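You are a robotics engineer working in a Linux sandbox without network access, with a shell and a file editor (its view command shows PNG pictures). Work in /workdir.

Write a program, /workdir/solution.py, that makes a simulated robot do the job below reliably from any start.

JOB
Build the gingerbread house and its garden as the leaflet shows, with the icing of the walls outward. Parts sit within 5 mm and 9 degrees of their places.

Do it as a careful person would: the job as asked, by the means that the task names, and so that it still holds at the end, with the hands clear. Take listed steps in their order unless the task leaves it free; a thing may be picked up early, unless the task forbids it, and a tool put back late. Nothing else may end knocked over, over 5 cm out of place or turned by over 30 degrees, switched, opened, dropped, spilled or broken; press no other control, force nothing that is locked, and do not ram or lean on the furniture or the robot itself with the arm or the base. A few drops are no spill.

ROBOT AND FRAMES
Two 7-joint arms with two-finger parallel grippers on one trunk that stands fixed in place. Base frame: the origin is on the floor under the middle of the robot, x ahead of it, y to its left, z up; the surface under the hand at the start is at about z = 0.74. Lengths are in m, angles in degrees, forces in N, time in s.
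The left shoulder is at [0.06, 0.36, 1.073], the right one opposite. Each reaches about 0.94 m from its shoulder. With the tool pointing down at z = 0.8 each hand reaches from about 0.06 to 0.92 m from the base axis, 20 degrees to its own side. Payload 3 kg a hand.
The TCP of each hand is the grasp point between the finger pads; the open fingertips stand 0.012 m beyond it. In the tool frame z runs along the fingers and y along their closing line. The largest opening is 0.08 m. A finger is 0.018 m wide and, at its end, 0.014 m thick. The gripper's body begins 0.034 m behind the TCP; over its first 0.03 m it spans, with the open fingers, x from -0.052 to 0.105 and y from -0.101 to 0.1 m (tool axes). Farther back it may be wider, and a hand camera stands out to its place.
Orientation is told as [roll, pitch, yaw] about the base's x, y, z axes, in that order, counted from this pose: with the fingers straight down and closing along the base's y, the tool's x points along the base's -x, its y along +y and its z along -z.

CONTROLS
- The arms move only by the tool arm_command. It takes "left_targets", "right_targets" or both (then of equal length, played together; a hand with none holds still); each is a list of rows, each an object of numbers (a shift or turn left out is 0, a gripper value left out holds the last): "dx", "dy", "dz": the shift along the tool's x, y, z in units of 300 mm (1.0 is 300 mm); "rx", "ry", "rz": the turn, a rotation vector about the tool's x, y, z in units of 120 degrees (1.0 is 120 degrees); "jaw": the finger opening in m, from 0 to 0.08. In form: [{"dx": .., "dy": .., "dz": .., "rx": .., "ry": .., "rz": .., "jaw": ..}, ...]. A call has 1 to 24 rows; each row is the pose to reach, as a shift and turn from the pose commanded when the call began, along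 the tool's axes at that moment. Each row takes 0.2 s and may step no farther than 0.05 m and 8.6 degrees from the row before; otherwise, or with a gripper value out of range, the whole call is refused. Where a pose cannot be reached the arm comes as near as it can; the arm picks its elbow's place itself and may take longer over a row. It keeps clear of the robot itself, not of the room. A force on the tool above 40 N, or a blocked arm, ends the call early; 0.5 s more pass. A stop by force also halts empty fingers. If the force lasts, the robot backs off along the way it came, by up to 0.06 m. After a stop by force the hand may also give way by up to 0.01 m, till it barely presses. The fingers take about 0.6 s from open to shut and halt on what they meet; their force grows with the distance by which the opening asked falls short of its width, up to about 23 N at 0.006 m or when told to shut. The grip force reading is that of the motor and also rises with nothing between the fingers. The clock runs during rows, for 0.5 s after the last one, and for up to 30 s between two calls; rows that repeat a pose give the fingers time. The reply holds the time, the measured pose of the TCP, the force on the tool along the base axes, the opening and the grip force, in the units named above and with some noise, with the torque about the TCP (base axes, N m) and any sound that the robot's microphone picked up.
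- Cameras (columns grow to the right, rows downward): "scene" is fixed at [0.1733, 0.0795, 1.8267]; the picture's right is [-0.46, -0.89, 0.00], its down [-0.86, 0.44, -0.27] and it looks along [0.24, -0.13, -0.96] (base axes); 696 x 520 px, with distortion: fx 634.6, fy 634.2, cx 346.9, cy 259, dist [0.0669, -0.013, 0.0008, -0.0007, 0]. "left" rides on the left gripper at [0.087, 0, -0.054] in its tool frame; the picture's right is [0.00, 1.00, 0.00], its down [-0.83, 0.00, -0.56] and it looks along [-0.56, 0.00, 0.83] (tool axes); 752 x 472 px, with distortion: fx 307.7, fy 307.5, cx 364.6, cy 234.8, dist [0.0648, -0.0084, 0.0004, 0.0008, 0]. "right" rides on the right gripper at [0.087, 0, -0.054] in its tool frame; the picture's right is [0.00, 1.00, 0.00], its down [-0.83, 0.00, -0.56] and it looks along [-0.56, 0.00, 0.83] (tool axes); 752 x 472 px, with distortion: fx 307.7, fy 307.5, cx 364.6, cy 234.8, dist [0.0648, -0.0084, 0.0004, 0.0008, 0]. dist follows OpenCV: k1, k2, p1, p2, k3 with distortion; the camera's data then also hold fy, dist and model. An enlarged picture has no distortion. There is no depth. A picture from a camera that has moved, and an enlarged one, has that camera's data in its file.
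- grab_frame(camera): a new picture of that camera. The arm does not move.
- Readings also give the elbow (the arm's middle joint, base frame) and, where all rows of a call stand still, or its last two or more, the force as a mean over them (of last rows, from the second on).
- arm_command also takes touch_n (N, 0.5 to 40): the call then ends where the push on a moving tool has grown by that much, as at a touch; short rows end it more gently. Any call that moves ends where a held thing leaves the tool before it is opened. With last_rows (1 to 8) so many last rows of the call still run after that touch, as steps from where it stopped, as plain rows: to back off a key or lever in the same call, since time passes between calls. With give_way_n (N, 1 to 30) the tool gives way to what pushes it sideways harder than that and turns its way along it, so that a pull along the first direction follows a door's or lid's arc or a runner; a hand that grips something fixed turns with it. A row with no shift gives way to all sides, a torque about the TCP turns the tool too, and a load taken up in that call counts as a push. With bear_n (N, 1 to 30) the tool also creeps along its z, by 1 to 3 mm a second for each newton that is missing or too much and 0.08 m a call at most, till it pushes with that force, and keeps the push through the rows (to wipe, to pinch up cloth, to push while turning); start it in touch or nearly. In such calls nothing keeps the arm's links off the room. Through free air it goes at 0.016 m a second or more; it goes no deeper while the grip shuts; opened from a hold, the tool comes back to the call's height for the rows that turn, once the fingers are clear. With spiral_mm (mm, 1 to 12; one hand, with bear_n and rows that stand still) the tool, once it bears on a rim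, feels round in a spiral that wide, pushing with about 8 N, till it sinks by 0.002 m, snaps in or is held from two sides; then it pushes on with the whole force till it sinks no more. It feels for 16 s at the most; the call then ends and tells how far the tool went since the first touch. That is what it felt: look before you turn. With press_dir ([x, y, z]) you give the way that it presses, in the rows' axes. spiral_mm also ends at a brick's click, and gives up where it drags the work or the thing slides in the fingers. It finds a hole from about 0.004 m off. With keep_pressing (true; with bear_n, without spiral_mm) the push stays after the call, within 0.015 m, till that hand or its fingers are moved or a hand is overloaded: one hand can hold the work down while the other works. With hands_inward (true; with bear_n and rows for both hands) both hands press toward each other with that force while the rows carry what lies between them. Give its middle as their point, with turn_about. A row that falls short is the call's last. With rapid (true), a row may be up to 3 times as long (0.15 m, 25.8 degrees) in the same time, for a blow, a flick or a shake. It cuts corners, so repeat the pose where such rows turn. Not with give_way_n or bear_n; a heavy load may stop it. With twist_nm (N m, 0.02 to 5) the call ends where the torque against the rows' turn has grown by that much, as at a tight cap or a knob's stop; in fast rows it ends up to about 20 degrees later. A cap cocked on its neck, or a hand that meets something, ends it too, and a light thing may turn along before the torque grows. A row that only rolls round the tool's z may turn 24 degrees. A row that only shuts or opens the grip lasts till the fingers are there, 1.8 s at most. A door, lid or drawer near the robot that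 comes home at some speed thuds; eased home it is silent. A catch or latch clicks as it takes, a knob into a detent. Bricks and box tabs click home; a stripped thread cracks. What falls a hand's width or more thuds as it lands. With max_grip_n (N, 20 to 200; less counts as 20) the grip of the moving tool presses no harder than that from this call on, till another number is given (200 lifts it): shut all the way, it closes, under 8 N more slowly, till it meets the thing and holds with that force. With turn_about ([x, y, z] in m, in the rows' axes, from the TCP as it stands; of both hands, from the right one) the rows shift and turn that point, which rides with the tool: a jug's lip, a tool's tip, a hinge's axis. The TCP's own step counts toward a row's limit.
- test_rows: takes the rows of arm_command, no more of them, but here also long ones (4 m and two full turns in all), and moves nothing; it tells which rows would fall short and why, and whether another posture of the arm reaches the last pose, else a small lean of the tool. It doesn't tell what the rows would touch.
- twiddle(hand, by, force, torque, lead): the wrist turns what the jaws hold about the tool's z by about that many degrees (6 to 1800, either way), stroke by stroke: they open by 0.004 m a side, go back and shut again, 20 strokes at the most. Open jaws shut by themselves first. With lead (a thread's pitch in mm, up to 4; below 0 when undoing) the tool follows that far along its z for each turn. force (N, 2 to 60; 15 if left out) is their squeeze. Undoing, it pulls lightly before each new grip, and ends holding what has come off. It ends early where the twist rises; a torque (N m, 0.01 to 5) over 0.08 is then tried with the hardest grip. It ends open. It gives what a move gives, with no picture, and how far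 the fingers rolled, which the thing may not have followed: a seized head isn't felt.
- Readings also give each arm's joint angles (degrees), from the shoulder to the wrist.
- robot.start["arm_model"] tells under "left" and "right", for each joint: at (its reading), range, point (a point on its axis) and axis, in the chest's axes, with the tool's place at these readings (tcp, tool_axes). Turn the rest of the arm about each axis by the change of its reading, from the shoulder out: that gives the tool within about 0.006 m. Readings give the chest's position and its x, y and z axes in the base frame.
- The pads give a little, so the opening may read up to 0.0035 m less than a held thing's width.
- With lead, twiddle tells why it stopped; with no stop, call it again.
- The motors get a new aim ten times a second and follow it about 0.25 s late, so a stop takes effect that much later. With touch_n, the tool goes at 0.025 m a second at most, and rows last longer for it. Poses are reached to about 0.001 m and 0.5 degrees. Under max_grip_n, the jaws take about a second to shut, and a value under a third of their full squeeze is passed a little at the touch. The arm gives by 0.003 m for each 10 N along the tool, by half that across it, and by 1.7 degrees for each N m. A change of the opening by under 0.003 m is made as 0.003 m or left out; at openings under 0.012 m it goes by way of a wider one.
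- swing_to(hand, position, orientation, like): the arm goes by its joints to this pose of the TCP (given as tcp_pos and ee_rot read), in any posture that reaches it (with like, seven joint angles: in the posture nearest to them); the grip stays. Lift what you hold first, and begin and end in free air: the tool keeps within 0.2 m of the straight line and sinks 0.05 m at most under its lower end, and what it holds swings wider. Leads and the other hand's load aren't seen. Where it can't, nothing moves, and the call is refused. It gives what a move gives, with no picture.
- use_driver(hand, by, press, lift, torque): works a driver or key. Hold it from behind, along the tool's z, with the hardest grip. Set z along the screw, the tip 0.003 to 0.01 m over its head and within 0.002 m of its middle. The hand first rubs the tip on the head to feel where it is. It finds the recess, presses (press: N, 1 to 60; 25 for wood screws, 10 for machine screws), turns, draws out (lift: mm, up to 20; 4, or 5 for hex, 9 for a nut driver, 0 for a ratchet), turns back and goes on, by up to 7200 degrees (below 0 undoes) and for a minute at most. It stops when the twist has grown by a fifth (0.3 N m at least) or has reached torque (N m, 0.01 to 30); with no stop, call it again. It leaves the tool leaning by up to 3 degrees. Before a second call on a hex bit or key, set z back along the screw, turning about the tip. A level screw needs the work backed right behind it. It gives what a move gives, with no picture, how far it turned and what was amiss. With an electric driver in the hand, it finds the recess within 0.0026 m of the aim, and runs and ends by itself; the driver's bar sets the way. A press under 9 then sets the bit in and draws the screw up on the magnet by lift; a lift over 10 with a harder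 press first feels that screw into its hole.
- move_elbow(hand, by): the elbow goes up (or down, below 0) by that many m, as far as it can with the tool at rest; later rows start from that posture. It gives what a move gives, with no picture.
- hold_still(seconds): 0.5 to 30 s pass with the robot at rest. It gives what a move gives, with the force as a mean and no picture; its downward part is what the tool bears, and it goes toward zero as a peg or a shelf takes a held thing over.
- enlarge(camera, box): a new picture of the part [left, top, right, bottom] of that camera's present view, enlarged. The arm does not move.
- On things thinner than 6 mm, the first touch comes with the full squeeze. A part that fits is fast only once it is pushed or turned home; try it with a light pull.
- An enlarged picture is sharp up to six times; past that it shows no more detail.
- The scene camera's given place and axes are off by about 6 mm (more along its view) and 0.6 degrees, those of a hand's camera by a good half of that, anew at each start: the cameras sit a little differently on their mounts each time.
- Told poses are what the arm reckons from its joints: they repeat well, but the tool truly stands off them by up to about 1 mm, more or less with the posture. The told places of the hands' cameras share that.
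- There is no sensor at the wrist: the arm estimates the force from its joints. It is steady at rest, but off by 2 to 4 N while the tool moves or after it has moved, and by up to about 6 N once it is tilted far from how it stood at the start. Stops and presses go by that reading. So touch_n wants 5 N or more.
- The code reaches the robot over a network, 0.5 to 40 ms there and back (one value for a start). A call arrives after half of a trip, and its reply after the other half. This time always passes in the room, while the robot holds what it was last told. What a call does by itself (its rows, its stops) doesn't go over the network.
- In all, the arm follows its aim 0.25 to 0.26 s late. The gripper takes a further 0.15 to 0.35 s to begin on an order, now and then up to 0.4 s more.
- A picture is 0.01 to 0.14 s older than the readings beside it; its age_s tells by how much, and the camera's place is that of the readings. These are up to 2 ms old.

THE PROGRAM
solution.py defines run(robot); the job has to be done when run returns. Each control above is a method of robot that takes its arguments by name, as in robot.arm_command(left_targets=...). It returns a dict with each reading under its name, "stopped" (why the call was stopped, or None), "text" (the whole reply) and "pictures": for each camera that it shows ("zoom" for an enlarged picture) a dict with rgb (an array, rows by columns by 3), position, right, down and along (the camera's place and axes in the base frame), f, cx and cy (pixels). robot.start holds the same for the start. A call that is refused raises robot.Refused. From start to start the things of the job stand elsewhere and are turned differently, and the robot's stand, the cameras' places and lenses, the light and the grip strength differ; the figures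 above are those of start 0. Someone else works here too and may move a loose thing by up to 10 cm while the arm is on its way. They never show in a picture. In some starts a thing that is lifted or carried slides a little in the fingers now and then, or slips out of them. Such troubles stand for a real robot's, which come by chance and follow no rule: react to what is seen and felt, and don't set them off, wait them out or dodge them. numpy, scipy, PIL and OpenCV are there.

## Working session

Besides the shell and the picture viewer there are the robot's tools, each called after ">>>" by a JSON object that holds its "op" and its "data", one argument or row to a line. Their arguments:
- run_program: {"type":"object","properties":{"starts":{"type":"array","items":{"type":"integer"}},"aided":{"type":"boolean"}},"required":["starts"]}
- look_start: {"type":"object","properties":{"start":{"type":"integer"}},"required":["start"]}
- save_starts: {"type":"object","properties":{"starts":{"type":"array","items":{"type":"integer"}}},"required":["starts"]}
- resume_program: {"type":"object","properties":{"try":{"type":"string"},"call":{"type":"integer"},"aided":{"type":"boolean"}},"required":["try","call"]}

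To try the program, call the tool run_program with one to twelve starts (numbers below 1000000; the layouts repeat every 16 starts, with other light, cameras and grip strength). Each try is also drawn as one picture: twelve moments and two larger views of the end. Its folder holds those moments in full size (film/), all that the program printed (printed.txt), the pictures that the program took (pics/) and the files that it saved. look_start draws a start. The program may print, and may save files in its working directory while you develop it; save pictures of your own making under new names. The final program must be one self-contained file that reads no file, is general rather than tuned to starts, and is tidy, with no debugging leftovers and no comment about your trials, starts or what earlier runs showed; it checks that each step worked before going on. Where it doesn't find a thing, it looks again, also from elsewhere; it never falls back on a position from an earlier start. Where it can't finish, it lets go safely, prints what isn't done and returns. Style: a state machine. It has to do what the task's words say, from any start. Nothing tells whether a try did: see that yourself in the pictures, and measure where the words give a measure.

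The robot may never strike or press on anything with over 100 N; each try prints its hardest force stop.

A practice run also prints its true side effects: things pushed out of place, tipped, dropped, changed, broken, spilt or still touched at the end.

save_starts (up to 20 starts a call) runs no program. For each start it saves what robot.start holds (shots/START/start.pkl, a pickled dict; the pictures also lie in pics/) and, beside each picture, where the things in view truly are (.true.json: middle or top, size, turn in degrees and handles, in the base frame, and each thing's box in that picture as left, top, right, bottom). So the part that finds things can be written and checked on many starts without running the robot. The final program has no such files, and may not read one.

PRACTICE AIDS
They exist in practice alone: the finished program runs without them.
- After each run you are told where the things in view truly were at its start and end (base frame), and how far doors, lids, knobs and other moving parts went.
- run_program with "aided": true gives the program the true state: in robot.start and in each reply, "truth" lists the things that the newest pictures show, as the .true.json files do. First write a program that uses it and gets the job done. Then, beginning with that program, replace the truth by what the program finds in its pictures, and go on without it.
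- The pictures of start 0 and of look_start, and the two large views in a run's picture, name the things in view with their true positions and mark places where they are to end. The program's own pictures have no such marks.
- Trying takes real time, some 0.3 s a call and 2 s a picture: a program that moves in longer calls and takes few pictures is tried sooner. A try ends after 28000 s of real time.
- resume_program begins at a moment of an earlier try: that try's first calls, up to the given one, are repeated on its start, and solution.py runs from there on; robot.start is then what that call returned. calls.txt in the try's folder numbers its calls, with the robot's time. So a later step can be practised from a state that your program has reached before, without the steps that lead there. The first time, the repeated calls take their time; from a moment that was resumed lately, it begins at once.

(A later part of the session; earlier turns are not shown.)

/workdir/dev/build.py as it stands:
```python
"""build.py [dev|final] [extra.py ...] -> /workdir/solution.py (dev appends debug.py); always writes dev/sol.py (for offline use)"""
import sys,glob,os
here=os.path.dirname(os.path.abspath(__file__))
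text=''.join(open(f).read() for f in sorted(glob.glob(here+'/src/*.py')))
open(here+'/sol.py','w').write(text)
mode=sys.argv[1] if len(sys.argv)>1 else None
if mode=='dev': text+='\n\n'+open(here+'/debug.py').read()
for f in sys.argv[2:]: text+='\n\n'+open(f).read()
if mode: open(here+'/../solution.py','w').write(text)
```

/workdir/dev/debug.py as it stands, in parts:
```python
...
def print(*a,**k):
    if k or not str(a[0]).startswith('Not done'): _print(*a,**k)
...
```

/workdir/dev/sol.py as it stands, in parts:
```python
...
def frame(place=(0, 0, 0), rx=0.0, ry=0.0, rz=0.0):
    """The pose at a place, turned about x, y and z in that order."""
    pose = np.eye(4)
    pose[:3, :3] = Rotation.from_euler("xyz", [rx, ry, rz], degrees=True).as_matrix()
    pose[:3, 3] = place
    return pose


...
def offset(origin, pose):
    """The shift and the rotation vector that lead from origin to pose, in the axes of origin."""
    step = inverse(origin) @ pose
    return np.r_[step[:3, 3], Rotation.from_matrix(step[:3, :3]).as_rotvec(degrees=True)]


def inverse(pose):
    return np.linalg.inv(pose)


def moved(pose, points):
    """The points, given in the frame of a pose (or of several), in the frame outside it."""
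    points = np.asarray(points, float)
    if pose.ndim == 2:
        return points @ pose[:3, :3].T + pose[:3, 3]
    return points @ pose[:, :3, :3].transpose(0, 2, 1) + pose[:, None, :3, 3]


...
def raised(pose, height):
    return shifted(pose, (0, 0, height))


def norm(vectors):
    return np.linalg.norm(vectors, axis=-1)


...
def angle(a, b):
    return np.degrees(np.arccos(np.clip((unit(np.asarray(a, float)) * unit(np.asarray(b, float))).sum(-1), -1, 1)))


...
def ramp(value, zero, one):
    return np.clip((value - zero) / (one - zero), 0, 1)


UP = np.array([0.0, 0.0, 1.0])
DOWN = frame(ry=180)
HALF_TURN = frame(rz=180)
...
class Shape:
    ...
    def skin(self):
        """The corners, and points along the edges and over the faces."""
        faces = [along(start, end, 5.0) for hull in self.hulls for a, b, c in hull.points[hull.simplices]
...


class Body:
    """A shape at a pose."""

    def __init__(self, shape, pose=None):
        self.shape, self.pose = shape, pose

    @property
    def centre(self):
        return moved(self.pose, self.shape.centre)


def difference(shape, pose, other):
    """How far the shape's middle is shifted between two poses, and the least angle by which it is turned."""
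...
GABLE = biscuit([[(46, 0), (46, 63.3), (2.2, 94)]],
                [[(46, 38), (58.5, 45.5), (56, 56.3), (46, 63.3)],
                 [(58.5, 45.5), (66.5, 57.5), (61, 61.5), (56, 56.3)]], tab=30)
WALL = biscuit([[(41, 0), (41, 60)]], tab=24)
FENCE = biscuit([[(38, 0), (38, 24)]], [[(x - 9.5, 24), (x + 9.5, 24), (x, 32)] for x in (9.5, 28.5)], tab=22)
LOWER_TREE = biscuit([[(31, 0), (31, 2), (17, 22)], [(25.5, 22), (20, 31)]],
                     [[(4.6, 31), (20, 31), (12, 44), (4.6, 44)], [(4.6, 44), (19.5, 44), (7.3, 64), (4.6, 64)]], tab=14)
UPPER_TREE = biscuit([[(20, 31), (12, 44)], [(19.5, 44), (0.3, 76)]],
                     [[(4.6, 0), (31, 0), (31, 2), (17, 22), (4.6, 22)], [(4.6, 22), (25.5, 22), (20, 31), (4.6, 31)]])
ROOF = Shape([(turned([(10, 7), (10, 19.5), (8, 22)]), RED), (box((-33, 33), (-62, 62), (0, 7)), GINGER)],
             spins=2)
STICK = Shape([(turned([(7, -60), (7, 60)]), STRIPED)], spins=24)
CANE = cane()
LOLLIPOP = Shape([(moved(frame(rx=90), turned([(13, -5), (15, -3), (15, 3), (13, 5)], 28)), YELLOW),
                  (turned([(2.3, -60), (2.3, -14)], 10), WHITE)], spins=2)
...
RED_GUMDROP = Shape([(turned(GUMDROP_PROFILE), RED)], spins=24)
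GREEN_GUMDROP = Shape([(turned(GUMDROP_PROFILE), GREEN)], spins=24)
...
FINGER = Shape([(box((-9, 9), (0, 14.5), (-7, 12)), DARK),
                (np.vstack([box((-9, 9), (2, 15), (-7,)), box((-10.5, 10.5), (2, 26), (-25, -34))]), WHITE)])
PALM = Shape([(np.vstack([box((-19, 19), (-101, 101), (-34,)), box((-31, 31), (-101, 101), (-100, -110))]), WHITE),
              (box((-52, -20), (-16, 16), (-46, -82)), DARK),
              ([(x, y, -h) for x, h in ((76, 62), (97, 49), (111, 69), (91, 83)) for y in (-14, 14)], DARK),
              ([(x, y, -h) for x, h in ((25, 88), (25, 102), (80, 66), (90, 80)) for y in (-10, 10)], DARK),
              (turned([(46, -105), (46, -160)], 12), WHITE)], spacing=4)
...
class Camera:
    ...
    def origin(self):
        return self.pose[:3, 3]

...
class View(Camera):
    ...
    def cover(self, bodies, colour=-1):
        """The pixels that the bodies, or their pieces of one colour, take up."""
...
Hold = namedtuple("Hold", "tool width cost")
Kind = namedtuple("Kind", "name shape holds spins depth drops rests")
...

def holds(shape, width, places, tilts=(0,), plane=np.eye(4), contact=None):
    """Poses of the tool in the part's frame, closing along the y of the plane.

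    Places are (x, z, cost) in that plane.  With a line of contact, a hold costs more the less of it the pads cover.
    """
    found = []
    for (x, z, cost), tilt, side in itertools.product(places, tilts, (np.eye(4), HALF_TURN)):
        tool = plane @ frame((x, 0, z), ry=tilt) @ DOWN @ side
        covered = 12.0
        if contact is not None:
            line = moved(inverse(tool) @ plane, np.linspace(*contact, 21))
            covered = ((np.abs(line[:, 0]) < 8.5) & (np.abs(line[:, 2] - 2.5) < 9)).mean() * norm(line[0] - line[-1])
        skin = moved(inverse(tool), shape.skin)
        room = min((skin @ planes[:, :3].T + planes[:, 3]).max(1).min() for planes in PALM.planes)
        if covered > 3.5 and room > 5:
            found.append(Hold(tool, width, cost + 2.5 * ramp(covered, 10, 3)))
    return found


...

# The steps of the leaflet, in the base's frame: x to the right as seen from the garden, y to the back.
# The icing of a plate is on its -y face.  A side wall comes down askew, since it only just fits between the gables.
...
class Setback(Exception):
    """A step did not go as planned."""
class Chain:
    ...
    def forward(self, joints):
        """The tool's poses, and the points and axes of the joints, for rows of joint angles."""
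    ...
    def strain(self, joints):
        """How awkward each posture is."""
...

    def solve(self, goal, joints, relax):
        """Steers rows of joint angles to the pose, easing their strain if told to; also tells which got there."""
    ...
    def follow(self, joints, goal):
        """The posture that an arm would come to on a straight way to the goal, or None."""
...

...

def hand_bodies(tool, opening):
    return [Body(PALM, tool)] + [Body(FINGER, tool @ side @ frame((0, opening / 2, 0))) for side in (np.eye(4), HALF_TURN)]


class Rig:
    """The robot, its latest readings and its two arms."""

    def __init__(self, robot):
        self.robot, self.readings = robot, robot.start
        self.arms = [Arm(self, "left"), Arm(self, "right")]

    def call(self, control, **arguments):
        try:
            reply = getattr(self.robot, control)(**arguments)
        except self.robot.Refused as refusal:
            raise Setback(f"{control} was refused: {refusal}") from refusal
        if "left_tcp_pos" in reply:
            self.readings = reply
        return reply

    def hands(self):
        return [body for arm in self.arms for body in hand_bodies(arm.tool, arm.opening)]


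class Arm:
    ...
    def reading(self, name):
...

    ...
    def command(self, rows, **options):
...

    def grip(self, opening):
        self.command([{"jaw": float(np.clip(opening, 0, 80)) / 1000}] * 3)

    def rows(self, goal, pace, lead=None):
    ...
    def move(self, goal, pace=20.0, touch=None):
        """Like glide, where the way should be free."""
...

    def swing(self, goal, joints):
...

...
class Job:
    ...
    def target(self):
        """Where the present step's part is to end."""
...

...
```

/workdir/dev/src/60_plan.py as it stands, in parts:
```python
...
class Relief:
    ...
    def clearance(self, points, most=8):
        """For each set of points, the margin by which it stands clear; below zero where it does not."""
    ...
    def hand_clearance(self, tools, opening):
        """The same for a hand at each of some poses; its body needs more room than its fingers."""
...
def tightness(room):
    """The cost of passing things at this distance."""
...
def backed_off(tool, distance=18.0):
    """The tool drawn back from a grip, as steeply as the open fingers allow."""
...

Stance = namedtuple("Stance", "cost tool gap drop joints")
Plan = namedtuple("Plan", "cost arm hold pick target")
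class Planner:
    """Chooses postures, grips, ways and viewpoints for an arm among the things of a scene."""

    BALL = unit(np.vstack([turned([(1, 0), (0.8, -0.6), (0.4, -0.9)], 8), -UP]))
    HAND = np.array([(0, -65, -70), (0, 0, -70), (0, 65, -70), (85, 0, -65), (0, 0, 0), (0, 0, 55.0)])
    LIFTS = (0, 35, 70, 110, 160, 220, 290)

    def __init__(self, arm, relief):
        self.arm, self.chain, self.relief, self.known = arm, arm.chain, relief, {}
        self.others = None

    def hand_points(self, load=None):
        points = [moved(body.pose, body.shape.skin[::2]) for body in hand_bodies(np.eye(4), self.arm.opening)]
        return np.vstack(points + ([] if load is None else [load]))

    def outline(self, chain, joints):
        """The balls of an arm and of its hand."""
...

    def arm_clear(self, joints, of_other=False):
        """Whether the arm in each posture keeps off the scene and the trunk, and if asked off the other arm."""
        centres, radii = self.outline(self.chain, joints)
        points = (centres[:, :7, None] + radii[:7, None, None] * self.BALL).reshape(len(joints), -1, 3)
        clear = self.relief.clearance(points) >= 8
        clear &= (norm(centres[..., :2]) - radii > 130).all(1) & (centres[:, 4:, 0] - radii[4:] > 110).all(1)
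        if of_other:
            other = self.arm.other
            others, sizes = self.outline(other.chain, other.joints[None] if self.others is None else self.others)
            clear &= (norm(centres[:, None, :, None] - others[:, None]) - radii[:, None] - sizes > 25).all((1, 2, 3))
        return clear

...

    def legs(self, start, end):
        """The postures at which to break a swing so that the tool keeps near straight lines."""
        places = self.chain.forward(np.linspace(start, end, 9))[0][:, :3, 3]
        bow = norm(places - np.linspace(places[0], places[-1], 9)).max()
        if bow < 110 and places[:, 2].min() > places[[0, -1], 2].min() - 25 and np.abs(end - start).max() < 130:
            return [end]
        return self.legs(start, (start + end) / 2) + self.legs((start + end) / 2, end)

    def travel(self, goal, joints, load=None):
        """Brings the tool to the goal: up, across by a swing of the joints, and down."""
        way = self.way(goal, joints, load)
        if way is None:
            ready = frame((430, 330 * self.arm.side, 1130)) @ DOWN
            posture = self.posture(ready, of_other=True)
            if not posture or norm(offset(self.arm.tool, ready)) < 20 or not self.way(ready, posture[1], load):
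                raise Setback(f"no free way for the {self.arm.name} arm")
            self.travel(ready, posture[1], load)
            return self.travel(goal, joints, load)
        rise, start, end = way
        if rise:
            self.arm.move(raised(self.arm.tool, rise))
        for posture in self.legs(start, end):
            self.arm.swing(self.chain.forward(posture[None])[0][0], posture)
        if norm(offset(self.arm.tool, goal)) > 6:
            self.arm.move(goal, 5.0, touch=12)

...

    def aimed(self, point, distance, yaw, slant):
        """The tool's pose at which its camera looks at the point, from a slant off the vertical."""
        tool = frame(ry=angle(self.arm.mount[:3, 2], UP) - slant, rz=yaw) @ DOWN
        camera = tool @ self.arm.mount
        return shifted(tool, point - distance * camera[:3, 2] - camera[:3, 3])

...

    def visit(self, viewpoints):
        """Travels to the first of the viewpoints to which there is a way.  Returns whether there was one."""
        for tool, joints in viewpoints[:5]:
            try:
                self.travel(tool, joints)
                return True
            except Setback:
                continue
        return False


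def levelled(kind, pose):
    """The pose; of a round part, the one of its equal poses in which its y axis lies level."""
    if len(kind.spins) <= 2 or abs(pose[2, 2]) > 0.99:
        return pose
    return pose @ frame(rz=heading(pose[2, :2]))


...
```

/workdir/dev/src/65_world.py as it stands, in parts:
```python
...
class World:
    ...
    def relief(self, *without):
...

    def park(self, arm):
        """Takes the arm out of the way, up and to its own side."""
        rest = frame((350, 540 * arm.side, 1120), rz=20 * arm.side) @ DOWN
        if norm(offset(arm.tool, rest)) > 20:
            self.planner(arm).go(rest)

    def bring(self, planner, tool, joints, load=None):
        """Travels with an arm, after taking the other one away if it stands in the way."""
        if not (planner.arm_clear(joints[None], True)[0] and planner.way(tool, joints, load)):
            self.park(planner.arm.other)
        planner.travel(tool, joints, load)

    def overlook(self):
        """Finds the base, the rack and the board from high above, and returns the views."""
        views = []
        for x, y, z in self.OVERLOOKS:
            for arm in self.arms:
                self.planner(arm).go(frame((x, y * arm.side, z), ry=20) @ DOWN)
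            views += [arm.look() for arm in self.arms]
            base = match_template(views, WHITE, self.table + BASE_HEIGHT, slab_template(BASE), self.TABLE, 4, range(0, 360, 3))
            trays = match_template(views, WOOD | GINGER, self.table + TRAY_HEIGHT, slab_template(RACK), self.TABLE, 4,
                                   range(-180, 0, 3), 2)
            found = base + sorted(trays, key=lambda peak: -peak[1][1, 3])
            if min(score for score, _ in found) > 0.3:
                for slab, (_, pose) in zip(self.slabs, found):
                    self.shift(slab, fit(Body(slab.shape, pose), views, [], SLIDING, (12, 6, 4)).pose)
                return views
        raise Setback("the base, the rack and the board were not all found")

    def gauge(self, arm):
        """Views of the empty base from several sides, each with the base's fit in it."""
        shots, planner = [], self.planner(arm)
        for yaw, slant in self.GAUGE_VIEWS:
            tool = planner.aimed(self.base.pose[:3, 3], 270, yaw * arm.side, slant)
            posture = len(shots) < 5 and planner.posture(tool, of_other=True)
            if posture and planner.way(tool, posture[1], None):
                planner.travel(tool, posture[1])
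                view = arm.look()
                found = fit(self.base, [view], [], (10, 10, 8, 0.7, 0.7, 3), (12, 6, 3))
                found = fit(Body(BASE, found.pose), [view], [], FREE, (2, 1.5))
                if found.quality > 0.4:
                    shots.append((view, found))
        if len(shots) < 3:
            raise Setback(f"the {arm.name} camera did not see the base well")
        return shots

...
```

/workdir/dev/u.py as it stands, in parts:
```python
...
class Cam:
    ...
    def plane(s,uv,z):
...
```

```bash
cd /workdir/dev; python - <<'EOF'
import re
s=open('src/40_parts.py').read()
a=s.index('def holds('); b=s.index('# The steps of the leaflet')
s=s[:a]+'''def distance_to(bodies, points):
    """How far the points stay from the bodies, at the least; below zero where they reach into them."""
    return min((moved(inverse(body.pose), points) @ planes[:, :3].T + planes[:, 3]).max(1).min()
               for body in bodies for planes in body.shape.planes)


def hand_bodies(tool, opening):
    return [Body(PALM, tool)] + [Body(FINGER, tool @ side @ frame((0, opening / 2, 0))) for side in (np.eye(4), HALF_TURN)]


def holds(shape, width, places, tilts=(0,), plane=np.eye(4), contact=None):
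    """Poses of the tool in the part's frame, closing along the y of the plane.

    Places are (x, z, cost) in that plane.  With a line of contact, a hold costs more the less of it the pads cover.
    """
    found = []
    for (x, z, cost), tilt, side in itertools.product(places, tilts, (np.eye(4), HALF_TURN)):
        tool = plane @ frame((x, 0, z), ry=tilt) @ DOWN @ side
        covered = 12.0
        if contact is not None:
            line = moved(inverse(tool) @ plane, np.linspace(*contact, 21))
            covered = ((np.abs(line[:, 0]) < 8.5) & (np.abs(line[:, 2] - 2.5) < 9)).mean() * norm(line[0] - line[-1])
        palm, *fingers = hand_bodies(tool, width + 5)
        if covered > 3.5 and distance_to([palm], shape.skin) > 5 and distance_to(fingers, shape.skin) > 1:
            found.append(Hold(tool, width, cost + 2.5 * ramp(covered, 10, 3)))
    return found


def both_ways(shape, width, places, tilts, plane, contact=None):
    """Like holds, and the same mirrored in x."""
    return [hold for sign in (1, -1) for hold in holds(
        shape, width, [(sign * x, z, cost) for x, z, cost in places], [sign * tilt for tilt in tilts], plane, contact)]


def gumdrop_kind(name, shape):
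    axis = ((0, 0, 1), (0, 0, 16))
    grips = (holds(shape, 17.5, [(x, z, x / 8) for x in (0, 4) for z in (15, 18, 21)], (0,), contact=axis)
             + holds(shape, 17.5, [(x, z, x / 20) for x in (0, 4, 7) for z in (15, 18, 21)], (20, 30, 36, 42, 48), contact=axis)
             + holds(shape, 17.5, [(7, z, 0.3) for z in (9, 12)], (42, 48, 60, 90, 135), contact=axis)
             + holds(shape, 17.5, [(0, 2, 0.5), (4, 2, 1)], (135, 180), contact=axis)
             + holds(shape, 20, [(x, 6, 1) for x in (0, 4)], plane=frame((0, 0, 10), rx=90)))
    return Kind(name, shape, grips, shape.spins, 8, ((1.5, 0), (3.5, 0.3), (5.5, 1.5)),
                (frame(), frame((0, 0, 9), ry=91.8), frame((0, 0, 20), ry=180)))


ONE_WAY = np.eye(4)[None]
ACROSS = frame(rz=90)
SLOT_DROPS = ((1.5, 0), (5, 0.3), (8, 0.8))
LYING_PLATE = (frame((0, 0, 4), rx=90), frame((0, 0, 4), rx=-90))


def plate_kind(name, shape, heights, tilts=(0,), spins=ONE_WAY, depth=13, drops=SLOT_DROPS):
    places = [(0, z, 0.4 * rank) for rank, z in enumerate(heights)]
    return Kind(name, shape, holds(shape, 8, places, tilts), spins, depth, drops, LYING_PLATE)


FRONT_GABLE = plate_kind("front gable", GABLE, (70, 76), (0, 15, -15))
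BACK_GABLE = FRONT_GABLE._replace(name="back gable")
SIDE_WALL = plate_kind("side wall", WALL, (44, 48, 52))
TREE_FOOT = plate_kind("lower tree half", LOWER_TREE, (38, 42, 48), (0, 15, -15), LOWER_TREE.spins)
TREE_TOP = plate_kind("upper tree half", UPPER_TREE, (62, 65, 68, 71, 74), (0, 15, -15), UPPER_TREE.spins, 33,
                      ((5, 0), (9, 0.2), (13, 0.4), (17, 0.8), (21, 1.5)))
FENCE_PANEL = plate_kind("fence", FENCE, (18, 22, 26, 29, 32), (0, 15, -15, 30, -30, 45, -45))
ROOF_PANEL = Kind("roof panel", ROOF,
                  holds(ROOF, 20, [(0, 22, 0)]) + holds(ROOF, 20, [(0, 22, 1)], plane=ACROSS)
                  + holds(ROOF, 20, [(0, 24, 1.2)], (18, -18, 35, -35)),
                  ROOF.spins, 0, ((1.0, 0),), (frame(),))
SUGAR_STICK = Kind("sugar stick", STICK,
                   holds(STICK, 14, [(x, z, cost + abs(z) / 25) for x, cost in ((6, 0), (7.5, 0.6), (9, 2))
                                     for z in (0, -20, 20, -40, 40)], (90,)),
                   STICK.spins, 0, ((2.0, 0), (3.2, 0.5), (4.5, 1.5)), (frame((0, 0, 7), ry=90),))
CANDY_CANE = Kind("candy cane", CANE,
                  holds(CANE, 9.8, [(4, 48, 0), (6, 53, 0.3), (8, 58, 0.8)], (0, 15, -15, 30, -30))
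                  + both_ways(CANE, 33.8, [(0, 47, 0.5)], (10, 20, 30), frame((12, 0, 0), rz=90))
                  + both_ways(CANE, 33.8, [(8.5, 44, 2), (11.5, 45, 3)], (45, 90), frame((12, 0, 0), rz=90)),
                  ONE_WAY, 14, SLOT_DROPS, (frame((0, 0, 4.9), rx=90), frame((0, 0, 4.9), rx=-90)))
LOLLY = Kind("lollipop", LOLLIPOP,
             holds(LOLLIPOP, 10, [(0, 3, 0), (4, 4, 0.3), (-4, 4, 0.3)], (0, 20, -20, 35, -35, 50, -50, 65, -65, 80, -80))
             + both_ways(LOLLIPOP, 29.3, [(0, 0, 0), (9, 0, 0), (11.7, 1, 0), (11.7, 2.5, 0)], (40, 50, 60, 90), ACROSS,
                         ((-5, 0, 0), (5, 0, 0)))
             + both_ways(LOLLIPOP, 4.6, [(9, z, 2) for z in (-27, -38)], (90,), ACROSS),
             LOLLIPOP.spins, 14, SLOT_DROPS, (frame((0, 0, 5), rx=90), frame((0, 0, 15), ry=77.7)))
RED_DROP = gumdrop_kind("red gumdrop", RED_GUMDROP)
GREEN_DROP = gumdrop_kind("green gumdrop", GREEN_GUMDROP)

'''+s[b:]
open('src/40_parts.py','w').write(s)
s=open('src/50_arm.py').read()
a=s.index('def hand_bodies'); b=s.index('class Rig')
s=s[:a]+s[b:]
s=s.replace('''        self.command([{"jaw": float(np.clip(opening, 0, 80)) / 1000}] * 3)
''','''        self.command([{"jaw": float(np.clip(opening, 0, 80)) / 1000}] * 3, max_grip_n=20)

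    def pinch(self, width):
        """Closes on a thing of this width just firmly enough to carry it, since most of the parts are soft."""
        self.grip(width - 3.7)
        if self.squeeze < 4:
            self.grip(width - 6.7)
''')
s=s.replace('''    @property
    def other(self):''','''    @property
    def squeeze(self):
        return float(self.reading("gripper_force"))

    @property
    def other(self):''')
open('src/50_arm.py','w').write(s)
EOF
python build.py; python -c "
import time;t=time.time()
from sol import *
print(time.time()-t)
for k in (FRONT_GABLE,SIDE_WALL,TREE_FOOT,TREE_TOP,FENCE_PANEL,ROOF_PANEL,SUGAR_STICK,CANDY_CANE,LOLLY,RED_DROP): print(k.name,len(k.holds),{w:sum(h.width==w for h in k.holds) for w in {h.width for h in k.holds}})
"
```

```text
2.1758251190185547
front gable 12 {8: 12}
side wall 6 {8: 6}
lower tree half 18 {8: 18}
upper tree half 30 {8: 30}
fence 66 {8: 66}
roof panel 12 {20: 12}
sugar stick 30 {14: 30}
candy cane 58 {9.8: 30, 33.8: 28}
lollipop 138 {10: 66, 4.6: 8, 29.3: 64}
red gumdrop 134 {17.5: 130, 20: 4}
```

```bash
cd /workdir/dev; python - <<'EOF'
s=open('src/60_plan.py').read()
a=s.index('    def arm_clear('); b=s.index('    def legs(')
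s=s[:a]+'''    def slack(self, joints, of_other=False):
        """By how much the arm in each posture keeps farther than it must off the scene, the trunk and the other arm."""
        centres, radii = self.outline(self.chain, joints)
        points = (centres[:, :7, None] + radii[:7, None, None] * self.BALL).reshape(len(joints), -1, 3)
        slacks = [self.relief.clearance(points) - 8, (norm(centres[..., :2]) - radii - 130).min(1),
                  (centres[:, 4:, 0] - radii[4:] - 110).min(1)]
        if of_other:
            other = self.arm.other
            others, sizes = self.outline(other.chain, other.joints[None] if self.others is None else self.others)
            slacks.append((norm(centres[:, None, :, None] - others[:, None]) - radii[:, None] - sizes - 25).min((1, 2, 3)))
        return np.minimum(np.array(slacks).T, 0)

    def posture(self, tool, lift=0.0, of_other=False):
        """The cost and the joint angles of the best posture for the pose from which the tool can also rise, or None."""
        joints, reached = self.chain.solve(tool, np.vstack([self.chain.SEEDS, self.arm.joints]), True)
        joints = joints[reached & ~self.slack(joints, of_other).any(1)]
        costs = self.chain.strain(joints) + norm(joints - self.arm.joints) / 400
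        for k in np.argsort(costs)[:4]:
            above = self.chain.follow(joints[k], raised(tool, lift)) if lift else joints[k]
            if above is not None:
                return costs[k] + max(self.chain.strain(above) - self.chain.strain(joints[k]), 0), joints[k]
        return None

    def stances(self, tools, width, drops, gaps, turn=None):
        """The best way to stand at each of these poses of the tool with the fingers open, the cheapest first."""
        tools = tools[(tools[:, 2, 2] < -0.35) & (np.abs(tools[:, 2, 1]) < 0.62)]
        highest = moved(raised(tools, drops[-1][0]), PALM.skin[::9])
        tools = tools[self.relief.clearance(highest, 0.6) > 0]
        least, best = np.full(len(tools), np.inf), {}
        for (drop, drop_cost), (gap, aside, gap_cost) in itertools.product(drops, gaps):
            index = np.flatnonzero(least > drop_cost + gap_cost)
            if not index.size:
                continue
            poses = tools[index] @ frame((0, aside, 0))
            room = self.relief.hand_clearance(raised(poses, drop), width + 2 * gap)
            askew = (np.abs(poses[:, 2, 1]) > 0.08) & (room > 0)
            if askew.any():
                room[askew] = np.minimum(room[askew], self.relief.hand_clearance(
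                    backed_off(raised(poses[askew], drop)), width + 2 * gap))
            if turn is not None:
                room = np.minimum(room, self.relief.hand_clearance(turn @ poses, width))
            for k, pose, cost in zip(index, poses, tightness(room) + drop_cost + gap_cost):
                if cost < least[k]:
                    least[k] = cost
                    best[k] = Stance(cost + (angle(pose[:3, 2], -UP) / 50) ** 2, pose, gap, drop, None)
        return sorted(best.values(), key=lambda stance: stance.cost)

    def best_stance(self, stances, bound=np.inf):
        """The stance that is cheapest with its posture counted, or None."""
        best = None
        for stance in stances:
            if stance.cost >= (best.cost if best else bound):
                break
            key = tuple(np.round(np.r_[stance.tool[:3, :3].ravel() * 12, stance.tool[:3, 3] / 60]))
            if key not in self.known:
                self.known[key] = self.posture(raised(stance.tool, stance.drop), 90)
            if self.known[key]:
                cost = stance.cost + 0.5 * self.known[key][0]
                if cost < (best.cost if best else bound):
                    best = stance._replace(cost=cost, joints=self.known[key][1])
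        return best

    def pickings(self, part, avoid=()):
        """The holds by which the part can be taken where it is, each with its stances."""
        poses, gaps = levelled(part.kind, part.pose) @ part.kind.spins, GAPS if part.slab else GAPS + NUDGES
        found = [(hold, [stance for stance in self.stances(poses @ hold.tool, hold.width, ((0, 0),), gaps)
                         if all(norm(offset(stance.tool, other) * (1, 1, 1, 0.3, 0.3, 0.3)) > 3 for other in avoid)])
                 for hold in part.kind.holds]
        return [(hold, stances) for hold, stances in found if stances]

    def placings(self, kind, grip, width, target):
        """The stances for setting down a part that is held with the tool at grip in its frame."""
        tools = levelled(kind, target.pose) @ kind.spins @ grip
        return self.stances(tools, width, target.drops, GAPS, target.entry if target.turn else None)

    def plan(self, kind, pickings, target, bound=np.inf):
        """The cheapest way to bring a part to the target with one of the holds by which it can be taken, or None."""
        options, best = [], None
        for hold, pick in pickings:
            if hold.cost + pick[0].cost < bound and (place := self.placings(kind, hold.tool, hold.width, target)):
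                options.append((hold.cost + pick[0].cost + place[0].cost, hold, pick, place))
        for least, hold, pick, place in sorted(options, key=lambda option: option[0]):
            if least >= bound:
                break
            pick = self.best_stance(pick, bound - hold.cost - place[0].cost)
            place = pick and self.best_stance(place, bound - hold.cost - pick.cost)
            if place:
                bound = hold.cost + pick.cost + place.cost
                best = Plan(bound, self.arm, hold, pick, target)
        return best

    def way(self, origin, goal, load):
        """From one posture to another: how far to rise first, and the postures before and after the swing; or None."""
        points = self.hand_points(load)

        def ends(joints):
            tool = self.chain.forward(joints[None])[0][0]
            for lift in self.LIFTS:
                joints = self.chain.follow(joints, raised(tool, lift)) if lift else joints
                if joints is None:
                    return
                if self.relief.clearance(moved(raised(tool, lift), points), 24) >= 18:
                    yield lift, joints

        least = self.slack(origin[None], True) * 1.2
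        for (rise, start), (_, end) in sorted(itertools.product(ends(origin), ends(goal)), key=lambda p: p[0][0] + p[1][0]):
            path = np.linspace(start, end, 5 + int(np.abs(end - start).max() / 2.5))
            if ((self.relief.clearance(moved(self.chain.forward(path)[0], points), 24) >= 15).all()
                    and (self.slack(path, True) >= least).all()):
                return rise, start, end
        return None

    def ways(self, goal, load=None):
        """The ways that lead to a posture: the direct one, or two by way of a high pose; none if there is none."""
        if direct := self.way(self.arm.joints, goal, load):
            return [direct]
        for x, y, z, yaw in self.WAYPOINTS:
            if via := self.posture(frame((x, y * self.arm.side, z), rz=yaw * self.arm.side) @ DOWN, of_other=True):
                if (first := self.way(self.arm.joints, via[1], load)) and (second := self.way(via[1], goal, load)):
                    return [first, second]
        return []

'''+s[b:]
a=s.index('    def travel('); b=s.index('    def aimed(')
s=s[:a]+'''    def travel(self, goal, ways):
        """Brings the tool to the goal: up, across by swings of the joints, and down."""
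        for rise, start, end in ways:
            if rise:
                self.arm.move(raised(self.arm.tool, rise))
            for posture in self.legs(start, end):
                self.arm.swing(self.chain.forward(posture[None])[0][0], posture)
        if norm(offset(self.arm.tool, goal)) > 6:
            self.arm.move(goal, 5.0, touch=12)

    def go(self, tool, load=None):
        """Travels to a pose in the best posture for it.  Returns whether there was a way."""
        posture = self.posture(tool, of_other=True)
        return bool(posture) and self.visit([(tool, posture[1])], load)

    def visit(self, stops, load=None):
        """Travels to the first of some poses with postures to which there is a way.  Returns whether there was one."""
        for tool, joints in stops[:5]:
            if ways := self.ways(joints, load):
                self.travel(tool, ways)
                return True
        return False

'''+s[b:]
a=s.index('    def visit(self, viewpoints)'); b=s.index('def levelled')
s=s[:a].rstrip()+'\n\n\n'+s[b:]
s=s.replace('''    LIFTS = (0, 35, 70, 110, 160, 220, 290)
''','''    LIFTS = (0, 35, 70, 110, 160, 220, 290)
    WAYPOINTS = ((430, 330, 1130, 0), (350, 540, 1120, 20), (480, 150, 1120, -45), (480, 300, 1080, 80), (420, 300, 1100, -100))
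''')
s=s.replace('''Stance = namedtuple(''','''# The room left between the part and each open finger, how far the tool stands off the part's middle, and the cost.
# A loose part in a tight place may be gripped off its middle: the fingers nudge it there.
GAPS = ((7, 0, 0), (4, 0, 0.4), (2.5, 0, 1.2))
NUDGES = ((4, 2.8, 1.8), (4, -2.8, 1.8), (3, 4, 3.5), (3, -4, 3.5))

Stance = namedtuple(''')
open('src/60_plan.py','w').write(s)

s=open('src/65_world.py').read()
a=s.index('    def park('); b=s.index('    def overlook(')
s=s[:a]+'''    def park(self, arm):
        """Takes the arm out of the way, up and to its own side; the other one first if that is the only way."""
        for mover in (arm, arm.other, arm):
            rest = frame((350, 540 * mover.side, 1120), rz=20 * mover.side) @ DOWN
            parked = norm(offset(mover.tool, rest)) < 20 or self.planner(mover, mover.load).go(rest, mover.load_points)
            if parked and mover is arm:
                return
        raise Setback(f"no free way for the {arm.name} arm")

    def bring(self, arm, tool, joints):
        """Travels with an arm, after taking the other one away if it stands in the way."""
        planner = self.planner(arm, arm.load)
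        if planner.slack(joints[None], True).any() or not planner.way(arm.joints, joints, arm.load_points):
            self.park(arm.other)
        if not planner.visit([(tool, joints)], arm.load_points):
            raise Setback(f"no free way for the {arm.name} arm")

'''+s[b:]
s=s.replace('''            posture = len(shots) < 5 and planner.posture(tool, of_other=True)
            if posture and planner.way(tool, posture[1], None):
                planner.travel(tool, posture[1])
''','''            if len(shots) < 5 and planner.go(tool):
''')
open('src/65_world.py','w').write(s)
EOF
grep -n "travel\|\.way(\|arm_clear\|\.go(" src/*.py
```

```text
src/60_plan.py:201:        if direct := self.way(self.arm.joints, goal, load):
src/60_plan.py:205:                if (first := self.way(self.arm.joints, via[1], load)) and (second := self.way(via[1], goal, load)):
src/60_plan.py:217:    def travel(self, goal, ways):
src/60_plan.py:236:                self.travel(tool, ways)
src/65_world.py:45:            parked = norm(offset(mover.tool, rest)) < 20 or self.planner(mover, mover.load).go(rest, mover.load_points)
src/65_world.py:53:        if planner.slack(joints[None], True).any() or not planner.way(arm.joints, joints, arm.load_points):
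src/65_world.py:63:                self.planner(arm).go(frame((x, y * arm.side, z), ry=20) @ DOWN)
src/65_world.py:80:            if len(shots) < 5 and planner.go(tool):
```

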